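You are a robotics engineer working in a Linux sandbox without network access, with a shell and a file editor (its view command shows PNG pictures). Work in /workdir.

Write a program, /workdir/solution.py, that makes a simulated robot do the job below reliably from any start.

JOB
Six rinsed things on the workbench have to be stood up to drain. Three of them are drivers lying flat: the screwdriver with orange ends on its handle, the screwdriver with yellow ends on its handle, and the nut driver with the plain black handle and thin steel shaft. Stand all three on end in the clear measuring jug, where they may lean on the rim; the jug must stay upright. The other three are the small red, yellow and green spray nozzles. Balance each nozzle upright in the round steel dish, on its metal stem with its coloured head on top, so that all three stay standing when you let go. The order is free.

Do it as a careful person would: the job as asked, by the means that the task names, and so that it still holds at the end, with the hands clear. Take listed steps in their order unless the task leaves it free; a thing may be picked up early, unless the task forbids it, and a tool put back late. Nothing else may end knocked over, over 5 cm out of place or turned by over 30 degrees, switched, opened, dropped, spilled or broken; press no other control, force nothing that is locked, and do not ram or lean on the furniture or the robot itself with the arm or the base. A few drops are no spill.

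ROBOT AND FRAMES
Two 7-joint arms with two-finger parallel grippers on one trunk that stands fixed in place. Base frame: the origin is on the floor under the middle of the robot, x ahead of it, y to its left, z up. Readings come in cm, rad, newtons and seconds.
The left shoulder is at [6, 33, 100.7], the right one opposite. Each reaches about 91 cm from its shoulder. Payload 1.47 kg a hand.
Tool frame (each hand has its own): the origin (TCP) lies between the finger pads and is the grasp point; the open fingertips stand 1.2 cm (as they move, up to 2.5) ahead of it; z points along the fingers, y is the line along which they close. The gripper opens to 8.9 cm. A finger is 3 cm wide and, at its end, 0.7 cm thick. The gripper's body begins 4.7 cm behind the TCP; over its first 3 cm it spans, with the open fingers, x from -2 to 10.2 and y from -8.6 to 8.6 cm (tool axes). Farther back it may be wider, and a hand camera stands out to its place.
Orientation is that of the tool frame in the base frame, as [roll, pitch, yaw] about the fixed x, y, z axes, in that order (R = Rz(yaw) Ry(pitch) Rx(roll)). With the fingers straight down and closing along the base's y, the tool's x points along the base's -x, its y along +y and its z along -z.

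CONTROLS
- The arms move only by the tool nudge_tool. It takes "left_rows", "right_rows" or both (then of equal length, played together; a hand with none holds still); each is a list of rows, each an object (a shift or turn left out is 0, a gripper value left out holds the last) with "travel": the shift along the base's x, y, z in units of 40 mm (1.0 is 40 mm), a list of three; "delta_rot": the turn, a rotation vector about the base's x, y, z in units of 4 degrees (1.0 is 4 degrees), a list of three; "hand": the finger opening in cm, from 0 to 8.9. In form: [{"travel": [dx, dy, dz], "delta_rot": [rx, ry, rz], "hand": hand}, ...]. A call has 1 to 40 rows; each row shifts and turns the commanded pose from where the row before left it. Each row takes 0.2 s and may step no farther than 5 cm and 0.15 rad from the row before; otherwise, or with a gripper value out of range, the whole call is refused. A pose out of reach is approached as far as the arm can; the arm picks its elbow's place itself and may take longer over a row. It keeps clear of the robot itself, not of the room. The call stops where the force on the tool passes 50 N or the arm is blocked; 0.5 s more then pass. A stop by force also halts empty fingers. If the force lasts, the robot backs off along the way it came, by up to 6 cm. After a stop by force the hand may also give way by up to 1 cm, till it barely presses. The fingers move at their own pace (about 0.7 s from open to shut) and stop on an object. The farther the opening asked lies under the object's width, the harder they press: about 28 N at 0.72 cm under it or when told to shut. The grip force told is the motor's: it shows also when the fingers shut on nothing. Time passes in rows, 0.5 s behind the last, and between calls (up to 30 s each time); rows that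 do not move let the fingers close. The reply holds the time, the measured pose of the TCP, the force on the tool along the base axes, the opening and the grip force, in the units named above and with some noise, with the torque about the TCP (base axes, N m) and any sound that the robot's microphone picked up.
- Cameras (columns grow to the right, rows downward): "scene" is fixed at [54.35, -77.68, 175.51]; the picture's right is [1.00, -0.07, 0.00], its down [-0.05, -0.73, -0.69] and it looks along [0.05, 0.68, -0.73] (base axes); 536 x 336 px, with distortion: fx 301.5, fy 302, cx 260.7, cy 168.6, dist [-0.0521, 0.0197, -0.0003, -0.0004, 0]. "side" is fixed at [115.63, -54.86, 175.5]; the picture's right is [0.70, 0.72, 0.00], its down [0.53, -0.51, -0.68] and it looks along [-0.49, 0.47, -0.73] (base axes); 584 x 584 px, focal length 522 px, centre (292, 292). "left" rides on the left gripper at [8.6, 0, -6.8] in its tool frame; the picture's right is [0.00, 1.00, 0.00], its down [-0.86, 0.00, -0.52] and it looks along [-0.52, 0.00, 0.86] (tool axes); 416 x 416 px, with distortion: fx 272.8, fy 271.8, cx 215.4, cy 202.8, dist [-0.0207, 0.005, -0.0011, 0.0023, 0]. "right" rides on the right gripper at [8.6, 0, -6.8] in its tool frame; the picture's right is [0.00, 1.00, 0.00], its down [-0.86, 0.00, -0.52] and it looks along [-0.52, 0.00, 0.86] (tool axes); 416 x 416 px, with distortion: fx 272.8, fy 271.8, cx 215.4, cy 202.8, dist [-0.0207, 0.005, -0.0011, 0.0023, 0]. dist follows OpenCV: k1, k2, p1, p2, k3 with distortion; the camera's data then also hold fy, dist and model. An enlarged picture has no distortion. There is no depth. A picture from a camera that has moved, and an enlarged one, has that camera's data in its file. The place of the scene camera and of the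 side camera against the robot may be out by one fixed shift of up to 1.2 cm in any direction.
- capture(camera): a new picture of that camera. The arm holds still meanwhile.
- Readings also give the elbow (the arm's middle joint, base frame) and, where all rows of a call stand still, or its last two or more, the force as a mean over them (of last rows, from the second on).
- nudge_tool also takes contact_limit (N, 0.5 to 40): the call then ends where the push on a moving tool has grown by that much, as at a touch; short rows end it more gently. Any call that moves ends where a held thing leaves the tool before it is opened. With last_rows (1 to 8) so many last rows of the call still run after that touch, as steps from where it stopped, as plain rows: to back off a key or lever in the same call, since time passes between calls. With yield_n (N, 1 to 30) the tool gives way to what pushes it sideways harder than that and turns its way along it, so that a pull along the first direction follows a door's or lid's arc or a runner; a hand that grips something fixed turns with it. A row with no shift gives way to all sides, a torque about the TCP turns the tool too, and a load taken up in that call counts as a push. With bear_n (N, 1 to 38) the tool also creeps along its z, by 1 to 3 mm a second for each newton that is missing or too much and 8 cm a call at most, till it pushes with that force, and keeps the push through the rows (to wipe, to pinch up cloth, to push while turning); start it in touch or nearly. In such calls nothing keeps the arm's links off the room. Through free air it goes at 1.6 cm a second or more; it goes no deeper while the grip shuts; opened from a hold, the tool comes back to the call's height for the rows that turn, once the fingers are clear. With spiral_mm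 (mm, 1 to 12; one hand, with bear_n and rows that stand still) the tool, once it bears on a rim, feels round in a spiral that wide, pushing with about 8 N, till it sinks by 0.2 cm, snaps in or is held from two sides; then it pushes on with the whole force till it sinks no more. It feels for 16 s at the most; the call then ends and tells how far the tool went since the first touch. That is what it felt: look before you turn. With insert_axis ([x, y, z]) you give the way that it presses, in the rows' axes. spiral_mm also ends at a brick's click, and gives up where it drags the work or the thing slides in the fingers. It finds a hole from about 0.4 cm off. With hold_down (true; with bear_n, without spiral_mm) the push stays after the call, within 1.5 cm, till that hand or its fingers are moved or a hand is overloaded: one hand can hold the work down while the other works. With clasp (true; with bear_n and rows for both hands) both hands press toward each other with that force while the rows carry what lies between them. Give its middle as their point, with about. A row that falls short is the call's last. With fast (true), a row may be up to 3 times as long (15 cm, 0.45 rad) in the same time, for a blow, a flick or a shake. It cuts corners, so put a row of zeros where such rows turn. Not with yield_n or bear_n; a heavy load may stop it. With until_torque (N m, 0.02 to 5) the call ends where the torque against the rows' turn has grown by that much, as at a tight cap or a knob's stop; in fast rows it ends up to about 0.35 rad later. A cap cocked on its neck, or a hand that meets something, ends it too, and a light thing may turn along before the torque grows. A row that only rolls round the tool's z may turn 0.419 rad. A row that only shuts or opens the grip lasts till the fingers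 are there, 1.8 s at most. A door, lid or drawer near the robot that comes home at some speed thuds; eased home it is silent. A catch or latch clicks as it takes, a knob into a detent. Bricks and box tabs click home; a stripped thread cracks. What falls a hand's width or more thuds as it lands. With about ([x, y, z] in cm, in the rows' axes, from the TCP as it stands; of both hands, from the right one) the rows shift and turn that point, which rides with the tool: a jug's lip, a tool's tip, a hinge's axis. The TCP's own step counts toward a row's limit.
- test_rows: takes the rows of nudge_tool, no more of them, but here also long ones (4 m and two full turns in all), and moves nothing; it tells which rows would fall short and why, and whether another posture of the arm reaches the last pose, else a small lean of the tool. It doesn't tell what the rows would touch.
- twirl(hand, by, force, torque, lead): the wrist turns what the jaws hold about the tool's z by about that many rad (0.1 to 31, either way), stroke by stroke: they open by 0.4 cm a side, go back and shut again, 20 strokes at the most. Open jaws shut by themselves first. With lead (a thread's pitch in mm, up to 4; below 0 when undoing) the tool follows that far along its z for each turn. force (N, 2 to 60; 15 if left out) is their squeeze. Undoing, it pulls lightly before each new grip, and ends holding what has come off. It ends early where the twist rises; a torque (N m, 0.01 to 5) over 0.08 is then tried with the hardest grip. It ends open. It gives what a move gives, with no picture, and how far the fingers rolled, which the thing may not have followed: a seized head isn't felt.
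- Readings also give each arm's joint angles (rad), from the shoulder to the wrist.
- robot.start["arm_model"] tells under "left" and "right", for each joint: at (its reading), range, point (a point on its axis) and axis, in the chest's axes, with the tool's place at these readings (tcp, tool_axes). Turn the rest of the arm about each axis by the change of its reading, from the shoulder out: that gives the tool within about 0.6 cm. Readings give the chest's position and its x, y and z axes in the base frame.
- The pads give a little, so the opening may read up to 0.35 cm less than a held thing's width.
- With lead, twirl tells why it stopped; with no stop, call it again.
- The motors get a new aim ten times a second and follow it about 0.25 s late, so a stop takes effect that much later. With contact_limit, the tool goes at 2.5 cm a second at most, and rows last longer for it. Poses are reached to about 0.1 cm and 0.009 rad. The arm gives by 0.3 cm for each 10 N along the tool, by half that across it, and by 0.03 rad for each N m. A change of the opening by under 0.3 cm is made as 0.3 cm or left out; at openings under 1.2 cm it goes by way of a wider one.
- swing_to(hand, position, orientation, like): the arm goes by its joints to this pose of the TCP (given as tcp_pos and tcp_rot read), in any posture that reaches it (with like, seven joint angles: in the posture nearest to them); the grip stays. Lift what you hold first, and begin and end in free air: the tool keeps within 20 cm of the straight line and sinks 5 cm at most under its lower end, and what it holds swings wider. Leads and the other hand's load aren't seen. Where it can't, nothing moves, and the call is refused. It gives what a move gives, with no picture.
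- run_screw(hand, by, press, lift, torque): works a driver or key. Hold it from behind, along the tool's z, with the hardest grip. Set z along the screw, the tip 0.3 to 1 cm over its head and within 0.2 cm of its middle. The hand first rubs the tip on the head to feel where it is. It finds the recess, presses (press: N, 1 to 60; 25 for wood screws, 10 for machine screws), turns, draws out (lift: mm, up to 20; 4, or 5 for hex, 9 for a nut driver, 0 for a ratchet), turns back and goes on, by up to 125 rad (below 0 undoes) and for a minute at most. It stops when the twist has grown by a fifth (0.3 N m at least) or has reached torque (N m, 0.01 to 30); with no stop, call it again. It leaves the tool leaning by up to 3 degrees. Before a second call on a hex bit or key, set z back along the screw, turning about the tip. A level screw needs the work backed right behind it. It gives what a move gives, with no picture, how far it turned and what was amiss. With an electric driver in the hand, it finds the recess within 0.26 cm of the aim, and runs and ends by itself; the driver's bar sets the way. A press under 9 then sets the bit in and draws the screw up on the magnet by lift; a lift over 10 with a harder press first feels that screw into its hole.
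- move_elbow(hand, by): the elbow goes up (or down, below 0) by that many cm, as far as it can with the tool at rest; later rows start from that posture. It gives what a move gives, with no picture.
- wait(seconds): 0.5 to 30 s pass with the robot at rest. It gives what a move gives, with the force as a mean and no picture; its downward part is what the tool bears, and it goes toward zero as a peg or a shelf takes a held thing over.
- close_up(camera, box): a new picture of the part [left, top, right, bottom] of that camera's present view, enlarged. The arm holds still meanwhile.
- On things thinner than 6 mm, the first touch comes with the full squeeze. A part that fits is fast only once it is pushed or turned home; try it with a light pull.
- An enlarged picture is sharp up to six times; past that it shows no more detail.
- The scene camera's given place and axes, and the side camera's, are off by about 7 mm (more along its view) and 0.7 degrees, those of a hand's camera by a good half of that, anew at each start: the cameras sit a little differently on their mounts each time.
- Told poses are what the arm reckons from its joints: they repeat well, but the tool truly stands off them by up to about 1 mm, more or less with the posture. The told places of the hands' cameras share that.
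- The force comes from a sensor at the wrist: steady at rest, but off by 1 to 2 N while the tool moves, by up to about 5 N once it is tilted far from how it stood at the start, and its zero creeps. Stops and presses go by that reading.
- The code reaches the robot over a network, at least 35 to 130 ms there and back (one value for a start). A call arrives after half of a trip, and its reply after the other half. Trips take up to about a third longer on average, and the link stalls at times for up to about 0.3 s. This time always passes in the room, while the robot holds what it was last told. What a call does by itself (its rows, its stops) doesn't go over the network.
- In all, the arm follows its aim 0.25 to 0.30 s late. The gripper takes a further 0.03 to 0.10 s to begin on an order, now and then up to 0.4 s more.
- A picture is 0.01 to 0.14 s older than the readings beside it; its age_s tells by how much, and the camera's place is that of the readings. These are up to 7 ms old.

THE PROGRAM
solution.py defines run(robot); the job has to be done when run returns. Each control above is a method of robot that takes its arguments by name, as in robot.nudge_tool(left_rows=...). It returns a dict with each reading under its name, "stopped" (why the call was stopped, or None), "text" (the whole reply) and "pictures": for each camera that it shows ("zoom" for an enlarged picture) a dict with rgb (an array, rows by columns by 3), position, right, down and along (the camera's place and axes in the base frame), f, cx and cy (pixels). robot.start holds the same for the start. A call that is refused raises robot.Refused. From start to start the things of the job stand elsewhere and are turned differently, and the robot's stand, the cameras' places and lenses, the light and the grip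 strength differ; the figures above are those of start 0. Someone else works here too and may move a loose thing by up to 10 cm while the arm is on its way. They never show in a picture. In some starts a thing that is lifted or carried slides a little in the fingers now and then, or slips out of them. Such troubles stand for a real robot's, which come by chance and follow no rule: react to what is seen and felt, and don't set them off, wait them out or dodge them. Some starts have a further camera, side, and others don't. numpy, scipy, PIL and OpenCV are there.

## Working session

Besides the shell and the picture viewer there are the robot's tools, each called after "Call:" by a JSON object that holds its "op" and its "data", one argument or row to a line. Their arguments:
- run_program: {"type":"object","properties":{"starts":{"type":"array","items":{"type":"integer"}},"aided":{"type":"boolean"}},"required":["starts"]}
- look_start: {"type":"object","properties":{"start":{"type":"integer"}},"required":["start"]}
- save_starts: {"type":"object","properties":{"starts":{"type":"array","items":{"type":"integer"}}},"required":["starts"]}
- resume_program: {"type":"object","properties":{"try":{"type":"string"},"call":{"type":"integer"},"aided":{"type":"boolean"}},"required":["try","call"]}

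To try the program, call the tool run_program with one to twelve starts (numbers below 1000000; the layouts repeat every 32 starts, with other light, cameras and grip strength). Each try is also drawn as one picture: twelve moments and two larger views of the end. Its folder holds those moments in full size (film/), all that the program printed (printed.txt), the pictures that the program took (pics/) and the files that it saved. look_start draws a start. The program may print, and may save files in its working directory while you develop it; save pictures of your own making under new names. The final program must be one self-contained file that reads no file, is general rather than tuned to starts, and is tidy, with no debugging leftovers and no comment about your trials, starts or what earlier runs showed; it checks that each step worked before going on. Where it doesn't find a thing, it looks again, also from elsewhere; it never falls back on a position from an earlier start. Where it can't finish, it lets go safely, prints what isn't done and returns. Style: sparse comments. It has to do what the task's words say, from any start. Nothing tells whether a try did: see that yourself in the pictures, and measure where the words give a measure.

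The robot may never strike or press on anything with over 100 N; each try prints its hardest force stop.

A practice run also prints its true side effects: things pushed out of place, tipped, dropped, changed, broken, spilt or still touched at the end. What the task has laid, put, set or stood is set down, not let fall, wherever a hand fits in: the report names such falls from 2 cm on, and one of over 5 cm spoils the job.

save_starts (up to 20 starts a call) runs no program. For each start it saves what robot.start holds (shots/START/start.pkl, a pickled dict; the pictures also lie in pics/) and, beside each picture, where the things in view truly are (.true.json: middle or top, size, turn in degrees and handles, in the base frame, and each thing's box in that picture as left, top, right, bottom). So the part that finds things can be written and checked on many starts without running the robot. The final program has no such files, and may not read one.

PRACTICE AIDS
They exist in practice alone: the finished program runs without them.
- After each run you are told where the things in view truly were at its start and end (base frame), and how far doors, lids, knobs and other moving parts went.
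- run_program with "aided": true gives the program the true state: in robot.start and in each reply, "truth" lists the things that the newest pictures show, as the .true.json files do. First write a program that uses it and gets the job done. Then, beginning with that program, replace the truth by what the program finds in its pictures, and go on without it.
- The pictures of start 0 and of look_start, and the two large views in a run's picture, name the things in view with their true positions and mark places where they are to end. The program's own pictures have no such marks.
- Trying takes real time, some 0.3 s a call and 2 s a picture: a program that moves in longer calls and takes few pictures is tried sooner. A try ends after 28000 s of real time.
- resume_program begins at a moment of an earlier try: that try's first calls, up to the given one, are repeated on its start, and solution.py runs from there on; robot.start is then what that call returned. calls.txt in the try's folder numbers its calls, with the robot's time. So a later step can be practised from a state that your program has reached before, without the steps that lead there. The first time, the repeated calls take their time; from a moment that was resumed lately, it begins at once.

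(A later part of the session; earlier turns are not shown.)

```bash
cd /workdir; cat dev/arm.py dev/devlog.py dev/data.py
```

```text
from scene import *
# ---
class Trouble(Exception):
    """A step did not go as planned."""


class Arm(Kin):
    def __init__(self, robot, name, readings):
        super().__init__(robot.start, name)
        self.robot, self.name, self.readings = robot, name, readings
        self.side = 1 if name == 'left' else -1
        self.mount, self.opening = np.zeros(4), OPEN
        self.load = None

    def reading(self, key):
        return np.array(self.readings[f'{self.name}_{key}'], float)

    def pose(self):
        return self.reading('tcp_pos'), Rotation.from_euler('xyz', self.reading('tcp_rot')).as_matrix()

    def call(self, control, **arguments):
        reply = getattr(self.robot, control)(**arguments)
        self.readings.update(reply)
        trace(self, control, arguments, reply)  # dev
        if self.load is not None and self.reading('grip_width') < 0.7 * self.opening:
            self.load = None
            raise Trouble('it slipped out of the fingers')
        return reply['stopped']

    def rest(self, seconds=0.5):
        self.call('wait', seconds=seconds)

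    def grip(self, opening):
        self.load = None
        self.call('nudge_tool', **{f'{self.name}_rows': [{'hand': float(opening)}]})
        self.opening = float(self.reading('grip_width'))

    def line(self, p, R=None, step=2.0, touch=None):
        """Moves the tool straight; True if it got there without a stop."""
        at, now = self.pose()
        shift, spin = p - at, np.zeros(3) if R is None else rotvec(R @ now.T)
        count = int(np.ceil(max(np.linalg.norm(shift) / step, np.linalg.norm(spin) / 0.1, 1e-3)))
        row = {'travel': list(shift / count / 4), 'delta_rot': list(np.degrees(spin) / count / 4)}
        limit = {} if touch is None else {'contact_limit': touch}
        for done in range(0, count, 40):
            if self.call('nudge_tool', **{f'{self.name}_rows': [row] * min(40, count - done)}, **limit):
                return False
        return np.linalg.norm(self.pose()[0] - p) < 0.8

    def swing(self, goal, stride=1.6):
        """Goes straight in joint space, in pieces short enough to keep to that path."""
        start = self.reading('joint angles')
        count = int(np.ceil(np.abs(goal - start).max() / stride + 1e-6))
        for q in np.linspace(start, goal, count + 1)[1:]:
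            p, R = self.forward(q)[:2]
            try:
                stopped = self.call('swing_to', hand=self.name, position=list(p), like=list(q),
                                    orientation=list(Rotation.from_matrix(R).as_euler('xyz')))
            except self.robot.Refused as refusal:
                note('refused', stride, refusal)  # dev
                if stride > 0.5:
                    return self.swing(goal, stride / 2)
                stopped = not self.line(p, R)
            if stopped:
                raise Trouble('the arm was stopped on its way')

    def balls(self):
        hand = hand_balls(self.opening)
        return hand if self.load is None else np.r_[hand, self.load]

    def travel(self, scene, goal, skip=()):
        """Goes to the joint angles by the clearest of a few routes, keeping a load over the bench."""
        start, balls = self.reading('joint angles'), self.balls()

        def rate(a, b):
            poses = [self.forward(q) for q in np.linspace(a, b, int(np.abs(b - a).max() / 0.06) + 2)]
            p, R = np.array([pose[0] for pose in poses]), np.array([pose[1] for pose in poses])
            gaps = scene.gap(carried(balls, p, R), skip)
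            cost = 0.3 + np.abs(b - a).max() + np.sum(ramp(gaps, 5, -5) ** 2) + 100 * (gaps.min() < least)
            return cost + (self.load is not None) * 0.2 * ramp(scene.bench.depth(p), 7, -3).sum()

        def raised(q):
            p, R = self.forward(q)[:2]
            inward = np.clip(12 - scene.bench.depth(p), -6, 6 * (self.load is not None)) * scene.bench.inward
            options = [self.solve(p + rise * UP + pull * inward, R, q) for rise in (6, 13, 22) for pull in (0, 1)]
            return [option for option in options if option is not None]

        least = min(1.0, *(scene.gap(carried(balls, *self.forward(q)[:2]), skip) - 0.3 for q in (start, goal)))
        best = rate(start, goal), [goal]
        if best[0] > 0.8 + np.abs(goal - start).max():
            outs = [(rate(start, q), [q]) for q in raised(start) + [self.home()]] + [(0, [])]
            ins = [(rate(q, goal), [q]) for q in raised(goal)] + [(0, [])]
            for (first, out), (last, into) in itertools.product(outs, ins):
                a, b = (out or [start])[0], (into or [goal])[0]
                if first + last + np.abs(b - a).max() < best[0]:
                    best = min(best, (first + last + rate(a, b), out + into + [goal]), key=lambda route: route[0])
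        note('route', len(best[1]), round(best[0], 1))  # dev
        if best[0] >= 100:
            raise Trouble('no clear way there')
        for q in best[1]:
            self.swing(q, 1.6 if self.load is None else 0.8)

    def home(self):
        return self.solve(np.array([40.0, 37 * self.side, 127]), tilted(0, 45))

    def look(self, point=None, radius=None):
        """A picture from the hand, enlarged to that radius around the point if one is given."""
        self.rest()
        if point is not None:
            p, R = self.pose()
            local = LENS_AXES @ (R.T @ (point - p) - LENS)
            lens = self.robot.start['pictures'][self.name]
            size = np.array(lens['rgb'].shape[1::-1])
            half = min(lens['f'] * radius / local[2], size.min() / 2)
            middle = np.clip(lens['f'] * local[:2] / local[2] + [lens['cx'], lens['cy']], half, size - half)
            if half < 0.42 * size.min():
                box = [int(edge) for edge in np.r_[middle - half, middle + half].round()]
                reply = self.robot.close_up(camera=self.name, box=box)
                keep(self, reply['pictures']['zoom'], reply)  # dev
                return View(reply['pictures']['zoom'], self.mount)
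        reply = self.robot.capture(camera=self.name)
        keep(self, reply['pictures'][self.name], reply)  # dev
        return View(reply['pictures'][self.name], self.mount)


OPEN = 8.9
import pickle
np.set_printoptions(precision=2, suppress=True, linewidth=200)
DEV = dict(t=0, n=0, seen={}, pics=[], tag='')
def note(*a):
    open('log.txt', 'a').write('%6.1f #%d ' % (DEV['t'], DEV['n']) + ' '.join(str(round(x, 2) if isinstance(x, float) else x) for x in a) + '\n')
def truth_log(arm, reply):
    p, R = arm.pose()
    for t in reply.get('truth') or []:
        if not any(w in t['name'] for w in ('driver', 'jug', 'dish', 'nozzle')): continue
        c = np.array(t['centre'])
        if arm.load is not None and np.linalg.norm(c - p) < (14 if len(arm.load) > 5 else 4) and ('driver' if len(arm.load) > 5 else 'nozzle') in t['name']:
            note('   HELD', t['name'], R.T @ (c - p), 'tilt', t['tilt']); continue
        key = (t['name'], tuple(c))
        if key not in DEV['seen']:
            DEV['seen'][key] = 1; note('   TRUE', t['name'], c, t['yaw'], t['tilt'])
def trace(arm, control, arguments, reply):
    DEV['t'] = reply['time']; DEV['n'] += 1
    if control != 'wait' or arm.load is not None:
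        note(' ', arm.name[0], control[:5], arm.reading('tcp_pos'), 'w', arm.reading('grip_width'), 'F', arm.reading('contact_force'), 'T', np.round(100 * arm.reading('torque'), 1), reply['stopped'] or '', [l for l in reply['text'].split('\n') if 'sound' in l or 'heard' in l] or '')
    truth_log(arm, reply)
def keep(arm, picture, reply):
    DEV['n'] += 1
    DEV['pics'].append(dict(n=DEV['n'], tag=DEV['tag'], hand=arm.name, pic=picture, mount=arm.mount, pose=arm.pose(), w=arm.opening, truth=reply.get('truth')))
    truth_log(arm, reply)
def tag(*a):
    DEV['tag'] = ' '.join(map(str, a)); note('==', *a)
def dump():
    pickle.dump(DEV['pics'], open('views.pkl', 'wb'))
import pickle,glob,numpy as np
np.set_printoptions(precision=2, suppress=True, linewidth=170)
def sets():
    for f in sorted(glob.glob('/workdir/runs/01[01]_start*/data.pkl')):
        yield int(f.split('start')[1].split('/')[0]), pickle.load(open(f,'rb'))
import os
def mounts():
    from view import View, fit_mount
    f='/tmp/mounts.pkl'
    if not os.path.exists(f):
        M={(s,sh['hand']):fit_mount(View(sh['pic'])) for s,d in sets() for sh in d['shots'] if sh['tag']=='ready'}
        pickle.dump(M,open(f,'wb'))
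    return pickle.load(open(f,'rb'))
def views(*tags):
    from view import View
    M=mounts()
    for s,d in sets():
        for sh in d['shots']:
            if sh['tag'] in tags:
                m=M[s,sh['hand']]
                yield s,sh['tag'],View(sh['pic'],np.zeros(4) if m is None else m),d['truth']
```

```bash
cd /workdir; cat dev/job.py
```

```text
from arm import *
# ---
USUAL_TOP = 86.0
SURE = {'orange screwdriver': 0.6, 'yellow screwdriver': 0.6, 'nut driver': 0.86, 'jug': 0.6, 'dish': 0.5}


def crossing(sights):
    """The point nearest to several (eye, ray) sights, and how far they miss it."""
    across = [np.eye(3) - np.outer(ray, ray) for _, ray in sights]
    point = np.linalg.solve(sum(across), sum(a @ eye for a, (eye, _) in zip(across, sights)))
    return point, max(np.linalg.norm(a @ (point - eye)) for a, (eye, _) in zip(across, sights))


def seated(point, R, opening, lowest):
    """The TCP on the tool's axis through point, with the fingers reaching down to that height."""
    corners = np.array([(x, y, 2.5) for x in (-1.5, 1.5) for y in np.array([-1, 1]) * (opening / 2 + 0.75)])
    return point + R[:, 2] * (lowest - point[2] - (corners @ R[2]).min()) / R[2, 2]


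def in_tool(thing, p, R):
    return R.T @ (thing[0] - p), R.T @ thing[1]


def in_base(held, p, R):
    return p + R @ held[0], R @ held[1]


class Job:
    def __init__(self, robot):
        readings = dict(robot.start)
        self.arms = [Arm(robot, name, readings) for name in ('left', 'right')]
        self.scene, self.hints, self.done = None, {}, set()

    # Looking

    def calibrate(self, arm):
        arm.grip(OPEN)
        arm.swing(arm.home())
        mount = fit_mount(arm.look())
        for x, y, azimuth, tilt in ((30, 24, -30, 35), (20, 50, 70, 45), (25, 35, 0, 20)):
            if mount is None:
                arm.swing(arm.solve(np.array([x, y * arm.side, 128.0]), tilted(azimuth * arm.side, tilt)))
                mount = fit_mount(arm.look())
        if mount is not None:
            arm.mount = mount
        note('mount', mount)  # dev
        arm.swing(arm.home())
        return arm.look()

    def prepare(self):
        tag('prepare')  # dev
        first = [self.calibrate(arm) for arm in self.arms]
        bench = fit_edge(first, USUAL_TOP)
        if bench is None:
            raise Trouble('the bench was not found')
        self.scene = Scene(bench)
        views = self.sweep((0, 25, 50, -25, -50), 46)
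        views = first + views
        pairs = [(a, b) for a, b in itertools.combinations(views, 2)
                 if a.mount is b.mount and 12 < np.linalg.norm(level(a.eye - b.eye)) < 36]
        fits = np.array([fit for fit in (fit_top(a, b, bench, 4) for a, b in pairs[:6]) if fit and fit[1] > 0.2])
        note('tops', fits.T)  # dev
        if len(fits):
            top = np.average(fits[:, 0], weights=fits[:, 1] ** 3 * (np.abs(fits[:, 0] - np.median(fits[:, 0])) < 0.6) + 1e-6)
            self.scene.bench = fit_edge(views, top) or bench
        note('bench', self.scene.bench.top, self.scene.bench.front, bearing(self.scene.bench.inward))  # dev
        self.record(views[2:])

    def by_reach(self, point):
        return sorted(self.arms, key=lambda arm: np.linalg.norm(level(point - arm.shoulder)))

    def park(self, arm):
        if np.abs(arm.reading('joint angles') - arm.home()).max() > 0.15:
            arm.travel(self.scene, arm.home())

    def go(self, arm, goal, skip=()):
        for other in self.arms:
            if other is not arm:
                self.park(other)
        arm.travel(self.scene, goal, skip)

    def look_down(self, point, height, aside=0.0, arms=None):
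        """A picture of the point from that far above it, or from as near to there as an arm gets."""
        bench = self.scene.bench
        for back, arm in itertools.product(range(0, 25, 4), arms or self.by_reach(point)):
            out = unit(level(point - arm.shoulder))
            eye = point + height * UP + aside * bench.across - back * out
            for azimuth in (bearing(bench.inward), bearing(out)):
                R = tilted(azimuth, 20 + np.degrees(np.arctan2((point - eye) @ heading(azimuth), height)))
                p = eye - R @ LENS
                q = arm.solve(p, R)
                if q is not None and self.scene.gap(carried(hand_balls(OPEN), p, R)) > 1.5:
                    self.go(arm, q)
                    if arm.opening < OPEN - 0.3:
                        arm.grip(OPEN)
                    return arm.look()
        return None

    def sweep(self, stations, height):
        points = [self.scene.bench.point(11, across) for across in stations]
        views = [self.look_down(point, height, arms=self.by_reach(point)[:1]) for point in points]
        return [view for view in views if view is not None]

    def record(self, views, names=None):
        """Enters what the views show into the scene; returns the names of what they show for sure."""
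        scene, bench, best = self.scene, self.scene.bench, {}
        names = names or ('jug', 'dish', *DRIVERS, *NOZZLES)
        for view in views:
            found = find_drivers(view, bench, [name for name in DRIVERS if name in names and name not in self.done])
            found.update({name: find(view, bench) for name, find in (('jug', find_jug), ('dish', find_dish)) if name in names})
            for name, (pose, quality) in found.items():
                if pose is not None and quality > best.get(name, (None, 0))[1]:
                    best[name] = pose, quality
        note('saw', {name: (pose.round(1).tolist(), round(float(q), 2)) for name, (pose, q) in best.items()})  # dev
        sure = {name for name, (_, quality) in best.items() if quality > SURE[name]}
        for name, (pose, quality) in best.items():
            place = np.r_[pose[:2], bench.top + {'jug': JUG_HEIGHT, 'dish': DISH_FLOOR}.get(name, AXIS_HEIGHT)]
            if quality > 0.7 * SURE[name] and (name in sure or name not in self.hints):
                self.hints[name] = place
            if name in sure and name in DRIVERS:
                scene.things[name] = place, heading(pose[2])
            elif name in sure:
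                setattr(scene, name, pose)
        for name in NOZZLES:
            heads = [head for view in views if name in names and name not in self.done for head in self.heads(view, name)]
            if heads:
                self.hints[name] = min(heads, key=lambda head: head[0])[1]
                scene.things[name] = self.hints[name], UP
                sure.add(name)
                note('saw', name, self.hints[name], len(heads))  # dev
        return sure

    def heads(self, view, name):
        """The places of blobs that could be this nozzle, as (doubt, place, ray)."""
        scene, heads = self.scene, []
        for ray, distance in find_heads(view, name):
            place = view.eye + ray * (scene.bench.top + HEAD_HEIGHT - view.eye[2]) / min(ray[2], -0.1)
            if scene.dish is not None and np.linalg.norm(place[:2] - scene.dish) < DISH_RADIUS - 1:
                place = place + ray * DISH_FLOOR / ray[2]
            size = distance / np.linalg.norm(place - view.eye)
            if name == 'yellow nozzle' and 'yellow screwdriver' in scene.things:
                handle = scene.balls('yellow screwdriver')[:7, :3]
                if np.linalg.norm(np.cross(handle - view.eye, ray), axis=1).min() < 2:
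                    continue
            if 0.74 < size < 1.3 and -2 < scene.bench.depth(place) < PARTS_DEPTH + 1.5:
                heads.append((abs(size - 0.95) + 0.3 * (1 + ray[2]), place, ray))
        return heads

    def nearby(self, point):
        return [name for name in ('jug', 'dish', *DRIVERS, *NOZZLES)
                if name not in self.hints or np.linalg.norm(level(self.hints[name] - point)) < 32]

    def locate(self, name):
        """Measures a thing from straight above, searching the bench if it isn't where it was last seen."""
        tag('locate', name)  # dev
        for stations, height in ((None, 0), ((0, 25, 50, -25, -50), 46), ((12, 37, 62, 80, -12, -37, -62, -80), 36)):
            if stations:
                self.hints.pop(name, None)
                self.record(self.sweep(stations, height))
            for _ in range(3):
                if name not in self.hints:
                    break
                hint = self.hints[name]
                if self.measure_nozzle(name, hint) if name in NOZZLES else self.measure(name, hint):
                    return
                if np.linalg.norm(self.hints[name] - hint) < 1:
                    break
        raise Trouble('it was not found')

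    def measure(self, name, hint):
        view = self.look_down(hint, 30 if name == 'jug' else 37)
        return view is not None and name in self.record([view], self.nearby(hint)) and np.linalg.norm(self.hints[name] - hint) < 5

    def measure_nozzle(self, name, hint):
        arm, sights = self.by_reach(hint)[0], []
        for aside in (-7, 7):
            view = self.look_down(hint, 26, aside * arm.side, [arm])
            heads = [] if view is None else self.heads(view, name)
            if not heads:
                return False
            sights.append((view.eye, min(heads, key=lambda head: head[0] + np.linalg.norm(head[1] - hint) / 20)[2]))
        self.record([view], self.nearby(hint))
        head, miss = crossing(sights)
        note('head', head, miss)  # dev
        height = head[2] - self.ground(head)
        if miss > 0.3 or not 0.3 < height < 3.3:
            return False
        self.hints[name] = head
        if height < 1.8:
            raise Trouble('it lies')
        self.scene.things[name] = head + (HEAD_HEIGHT - height) * UP, UP
        return True

    def ground(self, point):
        inside = self.scene.dish is not None and np.linalg.norm(point[:2] - self.scene.dish) < DISH_RADIUS
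        return self.scene.bench.top + DISH_FLOOR * inside

    # Handling

    def clearance(self, balls, p, R, rises, skip):
        return self.scene.gap(carried(balls, p + np.multiply.outer(rises, UP), R), skip).min()

    def reach(self, arm, p, R, rise):
        """Joint angles for the pose that much higher, if the arm can come straight down from there."""
        q = arm.solve(p, R)
        return None if q is None else arm.solve(p + rise * UP, R, q)

    def close_on(self, arm, name, p, R, widths):
        """Comes down on a thing from above its grip pose and takes it; returns how it sits in the tool frame."""
        if not arm.line(p + 3 * UP, R, touch=6) or not arm.line(p, R, step=0.25, touch=4):
            arm.line(arm.pose()[0] + 6 * UP)
            raise Trouble('the fingers met something on the way down')
        opening = arm.opening
        arm.grip(0)
        arm.rest()
        if not widths[0] < arm.reading('grip_width') < widths[1]:
            arm.grip(opening)
            arm.line(p + 6 * UP)
            raise Trouble('the grip missed')
        arm.opening = float(arm.reading('grip_width'))
        p, R = arm.pose()
        held = tuple(part * [1, 0, 1] for part in in_tool(self.scene.things.pop(name), p, R))
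        arm.load = driver_balls(name, *held) if name in DRIVERS else nozzle_balls(*held)
        return held

    def set_down(self, arm, p, R, early, late):
        """Lowers the load till it touches, between early above and late below the pose."""
        if not arm.line(p + early * UP, R, step=1.0, touch=4):
            return False
        arm.rest()
        arm.line(p - late * UP, R, step=0.055, touch=1.6)
        arm.rest()
        note('touch', arm.pose()[0] - p)  # dev
        return arm.pose()[0][2] > p[2] - late + 0.1

    # Drivers

    def driver_grips(self, name, options):
        """Clear grips on a lying driver's handle, best first; options are (cost, from the end, pitch, roll, camera side)."""
        neck, axis = self.scene.things[name]
        grips = []
        for (cost, end, pitch, roll, side), opening in itertools.product(options, (5.2, 4.4)):
            R = turn(axis, roll) @ tilted(bearing(side * axis), side * pitch)
            point = neck - (DRIVERS[name][0] - end) * axis
            p = seated(point, R, opening, self.scene.bench.top + 0.3)
            bite = 2.5 - (point - p) @ R[:, 2]
            gap = self.clearance(hand_balls(opening), p, R, [0, 2, 4, 7], [name])
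            if gap > 0.3 and bite > 0.3:
                grips.append((cost + 0.4 * (opening < 5) + 3 * ramp(gap, 1.1, 0.3) + 2 * ramp(bite, 0.65, 0.3), p, R, opening))
        return sorted(grips, key=lambda grip: grip[0])

    def standing_grips(self, name):
        end = 2.4 + (sum(DRIVERS[name]) - 20.35) * 0.35
        return self.driver_grips(name, [(abs(pitch - 24) / 8 + abs(roll) / 6, end, pitch, roll, -1)
                                        for pitch in (10, 17, 24, 30) for roll in (0, -8, 8)])

    def jug_pose(self, arm, name, held):
        """A clear, reachable tool pose that stands the held driver in the jug, near the rim: (p, R, rise, joints above)."""
        scene, tip_length = self.scene, DRIVERS[name][1]
        floor = np.r_[scene.jug[:2], scene.bench.top + 0.5]
        natural = bearing(floor - arm.shoulder)
        taken = [bearing(-scene.things[other][1]) for other in DRIVERS if other in self.done]
        rise = 24.0 if taken else 17.5
        load, hand, opened = driver_balls(name, *held), hand_balls(3.4), hand_balls(4.8)
        options = []
        for lean, aside in itertools.product(range(0, 360, 15), (1.1, -1.1)):
            room = jug_rim(lean + 14 * aside - scene.jug[2]) - 0.5 - handle_radius(14.6 - tip_length)
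            foot = floor + aside * heading(lean + 90) - 0.2 * heading(lean)
            tilt = turn(heading(lean + 90), np.degrees(np.arctan2(np.sqrt(room ** 2 - aside ** 2) + 0.2, 14.0)))
            cost = (apart(lean, natural) / 150 + sum(3 * ramp(apart(lean, other), 115, 40) for other in taken)
                    + ramp(apart(lean + 14 * aside, scene.jug[2] + 180), 45, 20) + 0.3 * (aside < 0))
            for azimuth in natural + np.arange(-60, 61, 20):
                R = tilted(azimuth, 90)
                R = tilt @ align(R @ held[1], -UP) @ R
                options.append((cost + abs(azimuth - natural) / 50, foot - R @ (held[0] + tip_length * held[1]), R))
        options.sort(key=lambda option: option[0])
        for margin in (1.0, 0.6, 0.3):
            for _, p, R in options:
                if (self.clearance(load[:-2], p, R, np.arange(0, rise, 1.5), [name, 'jug']) > margin
                        and self.clearance(hand, p, R, np.arange(0, 10, 1.5), [name]) > margin - 0.3
                        and scene.gap(carried(opened, p - np.outer([0, 2, 4, 6], R[:, 2]) + np.outer([0, 1, 1, 1], UP), R), [name]).min() > margin - 0.3):
                    q = self.reach(arm, p, R, rise)
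                    if q is not None:
                        return p, R, rise, q
        return None

    def plan_driver(self, name):
        for arm in self.by_reach(self.scene.things[name][0]):
            tried = 0
            for _, p, R, opening in self.standing_grips(name):
                q = self.reach(arm, p, R, 8)
                if q is not None and tried < 3:
                    tried += 1
                    if self.jug_pose(arm, name, in_tool(self.scene.things[name], p, R)):
                        return arm, p, R, opening, q
        return None

    def turn_driver(self, name):
        """Lays a driver down again so that its handle can be taken from behind."""
        tag('turn', name)  # dev
        scene, bench = self.scene, self.scene.bench
        lying = scene.things[name]
        butt, tip = DRIVERS[name]
        reaches = [bench.across @ end for end in self.area]
        targets = []
        for swerve, depth, across in itertools.product(range(-100, 101, 20), (6, 8, 10, 12.5), np.arange(min(reaches), max(reaches), 3)):
            axis = heading(bearing(bench.inward) + swerve)
            neck = bench.point(depth, across, AXIS_HEIGHT)
            balls = driver_balls(name, neck + 0.3 * UP, axis)
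            if (bench.depth(balls[:, :3]).min() > 1.8 and (balls[:, :3] @ bench.across).max() < max(reaches)
                    and (balls[:, :3] @ bench.across).min() > min(reaches) and scene.gap(balls + [0, 0, 1, 0], [name]) > 0.3):
                gap = scene.gap(balls[:7] + [0, 0, 1.5, 0], [name])
                if gap > 2.2 and scene.things_gap(balls, [name]) > 1.5:
                    targets.append((np.linalg.norm(neck - lying[0]) / 12 + apart(bearing(axis), bearing(lying[1])) / 150 + 2 * ramp(gap, 5, 2), neck, axis))
        targets.sort(key=lambda target: target[0])
        grips = self.driver_grips(name, [(abs(pitch) / 15 + abs(roll) / 5 + abs(end - 6.3) / 2, end, pitch, roll, side)
                                         for end in (6.3, 8.8) for pitch in (0, -10, 10, -20, 20, -30, 30)
                                         for roll in (0, -9, 9, -17, 17) for side in (1, -1)])
        for arm in self.by_reach(lying[0]):
            reachable = (grip for grip in grips if self.reach(arm, grip[1], grip[2], 7) is not None)
            reachable = list(itertools.islice(reachable, 6))
            for _, neck, axis in targets if reachable else ():
                scene.things[name] = neck, axis
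                easy = any(self.reach(arm, p + 2 * unit(level(p - arm.shoulder)), R, 8) is not None for _, p, R, _ in self.standing_grips(name)[:2])
                scene.things[name] = lying
                spin = turn(UP, bearing(axis) - bearing(lying[1]))
                for _, p, R, opening in reachable if easy else ():
                    to, turned = neck + spin @ (p - lying[0]), spin @ R
                    above = self.reach(arm, to, turned, 7)
                    if above is not None and self.clearance(hand_balls(4.8), to, turned, [0, 3, 7], [name]) > 0.7:
                        note('turn plan', p, to, bearing(axis))  # dev
                        self.go(arm, self.reach(arm, p, R, 7))
                        arm.grip(opening)
                        held = self.close_on(arm, name, p, R, (2.2, 3.8))
                        arm.line(p + 7 * UP, step=1.0)
                        arm.travel(scene, above)
                        self.set_down(arm, to, turned, 1.0, 0.6)
                        scene.things[name] = neck, axis
                        self.hints[name] = neck
                        arm.grip(arm.opening + 1.3)
                        arm.line(arm.pose()[0] + 7 * UP)
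                        return
        raise Trouble('no way to take it')

    def stand_driver(self, name):
        self.locate('jug')
        self.locate(name)
        plan = self.plan_driver(name)
        if plan is None:
            self.turn_driver(name)
            self.locate(name)
            plan = self.plan_driver(name)
        if plan is None:
            raise Trouble('no way to take it')
        tag('take', name)  # dev
        arm, p, R, opening, q = plan
        self.go(arm, q)
        arm.look()  # dev
        arm.grip(opening)
        held = self.close_on(arm, name, p, R, (2.9, 3.8))
        note('expect', held[0] + held[1] * (DRIVERS[name][1] - DRIVERS[name][0]) / 2)  # dev
        arm.look()  # dev
        arm.line(p + 8 * UP, step=1.0)
        p, R, rise, q = self.jug_pose(arm, name, held)
        arm.travel(self.scene, q)
        arm.look()  # dev
        if not self.set_down(arm, p, R, 1.5, 1.0):
            arm.line(p + rise * UP, R)
            raise Trouble('it did not reach the bottom of the jug')
        arm.look()  # dev
        self.scene.things[name] = in_base(held, *arm.pose())
        self.done.add(name)
        arm.grip(arm.opening + 1.3)
        arm.rest()
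        p = arm.pose()[0]
        arm.line(p - 2 * R[:, 2] + UP, step=0.6)
        arm.line(p - 6 * R[:, 2] + UP, step=1.0)

    # Nozzles

    def dish_pose(self, arm, name, held, R):
        """A clear, reachable tool pose that stands the held nozzle in the dish: (p, R, joints above)."""
        scene = self.scene
        middle = np.r_[scene.dish, scene.bench.top + DISH_FLOOR + HEAD_HEIGHT]
        natural = bearing(middle - arm.shoulder)
        others = [scene.things[other][0] for other in NOZZLES if other in self.done]
        upright = align(R @ held[1], UP) @ R
        upright = turn(UP, 90 - bearing(-upright[:, 1])) @ upright
        options = []
        for angle, radius in itertools.product(range(0, 360, 15), (3.0, 3.8, 2.0)):
            head = middle + radius * heading(angle)
            cost = apart(angle, natural) / 200 + abs(radius - 3)
            cost += sum(abs(np.linalg.norm(level(head - other)) - 5.2) for other in others)
            for azimuth in natural + np.arange(-75, 76, 15):
                R = turn(UP, azimuth) @ upright
                options.append((cost + abs(azimuth - natural) / 60, head - R @ held[0], R))
        options.sort(key=lambda option: option[0])
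        balls = np.r_[hand_balls(3.2), nozzle_balls(*held)[:1]]
        for margin in (1.2, 0.8, 0.4):
            for _, p, R in options:
                if self.clearance(balls, p, R, [0, 1.5, 3, 6], [name]) > margin:
                    q = self.reach(arm, p, R, 6)
                    if q is not None:
                        return p, R, q
        return None

    def plan_nozzle(self, name):
        head = self.scene.things[name][0]
        for arm in self.by_reach(head):
            grips = []
            for swerve, tilt, opening in itertools.product(range(-80, 81, 20), (0, 12, 22, 31, 40), (4.6, 3.4)):
                R = tilted(bearing(head - arm.shoulder) + swerve, tilt)
                p = seated(head, R, opening, self.ground(head) + 0.5)
                gap = self.clearance(hand_balls(opening), p, R, [0, 2, 4, 7], [name])
                if gap > 0.3:
                    grips.append((abs(swerve) / 50 + abs(tilt - 26) / 15 + (opening < 4) + 3 * ramp(gap, 1.6, 0.3), p, R, opening))
            tried = 0
            for _, p, R, opening in sorted(grips, key=lambda grip: grip[0]):
                q = self.reach(arm, p, R, 6)
                if q is not None and tried < 8:
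                    tried += 1
                    if self.dish_pose(arm, name, in_tool(self.scene.things[name], p, R), R):
                        return arm, p, R, opening, q
        raise Trouble('no way to take it')

    def stand_nozzle(self, name):
        self.locate('dish')
        self.locate(name)
        tag('take', name)  # dev
        arm, p, R, opening, q = self.plan_nozzle(name)
        self.go(arm, q)
        head, axis = self.scene.things[name]
        view = arm.look()
        shifts = [level(view.eye + ray * (head[2] - view.eye[2]) / ray[2] - head) for _, _, ray in self.heads(view, name)]
        shift = min(shifts, key=np.linalg.norm, default=10 * UP)
        note('shift', shift)  # dev
        if np.linalg.norm(shift) > 0.7:
            raise Trouble('it was moved')
        self.scene.things[name] = head + shift, axis
        arm.grip(opening)
        held = self.close_on(arm, name, p + shift, R, (1.8, 2.5))
        note('expect', held[0] - held[1] * 0.97)  # dev
        arm.look()  # dev
        arm.line(p + 6 * UP, step=1.0)
        p, R, q = self.dish_pose(arm, name, held, R)
        arm.travel(self.scene, q)
        arm.look()  # dev
        if not self.set_down(arm, p, R, 1.2, 0.8):
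            arm.line(p + 6 * UP, R)
            raise Trouble('it did not reach the bottom of the dish')
        arm.look()  # dev
        self.scene.things[name] = in_base(held, *arm.pose())
        self.hints[name] = self.scene.things[name][0]
        self.done.add(name)
        arm.grip(arm.opening + 1.0)
        arm.line(arm.pose()[0] + 6 * UP, step=0.7)

    def next_driver(self, names):
        def effort(name):
            if name not in self.scene.things or self.scene.jug is None:
                return 200
            return np.linalg.norm(self.scene.things[name][0][:2] - self.scene.jug[:2]) + 100 * (self.plan_driver(name) is None)

        return min(names, key=effort)

    def work(self):
        self.prepare()
        self.area = [ball[:3] for name in DRIVERS if name in self.scene.things for ball in self.scene.balls(name)]
        self.area = [point + way * 2 * self.scene.bench.across for point in self.area + [self.hints['jug']] for way in (1, -1)]
        tries = dict.fromkeys([*DRIVERS, *NOZZLES], 0)
        while True:
            left = [name for name in tries if name not in self.done and tries[name] < 3]
            if not left:
                break
            drivers = [name for name in left if name in DRIVERS]
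            name = self.next_driver(drivers) if drivers else left[0]
            tries[name] += 1
            try:
                (self.stand_driver if name in DRIVERS else self.stand_nozzle)(name)
            except Trouble as trouble:
                print(f'{name}: {trouble}')
                note('TROUBLE', trouble)  # dev
                for arm in self.arms:
                    if arm.load is not None:
                        return
        tag('final')  # dev
        self.look_down(self.hints['jug'], 32)
        for aside in (7, -7):
            self.look_down(self.hints['dish'], 28, aside)
        for arm in self.arms:
            self.park(arm)


def run(robot):
    try:
        Job(robot).work()
    finally:  # dev
        dump()  # dev
```

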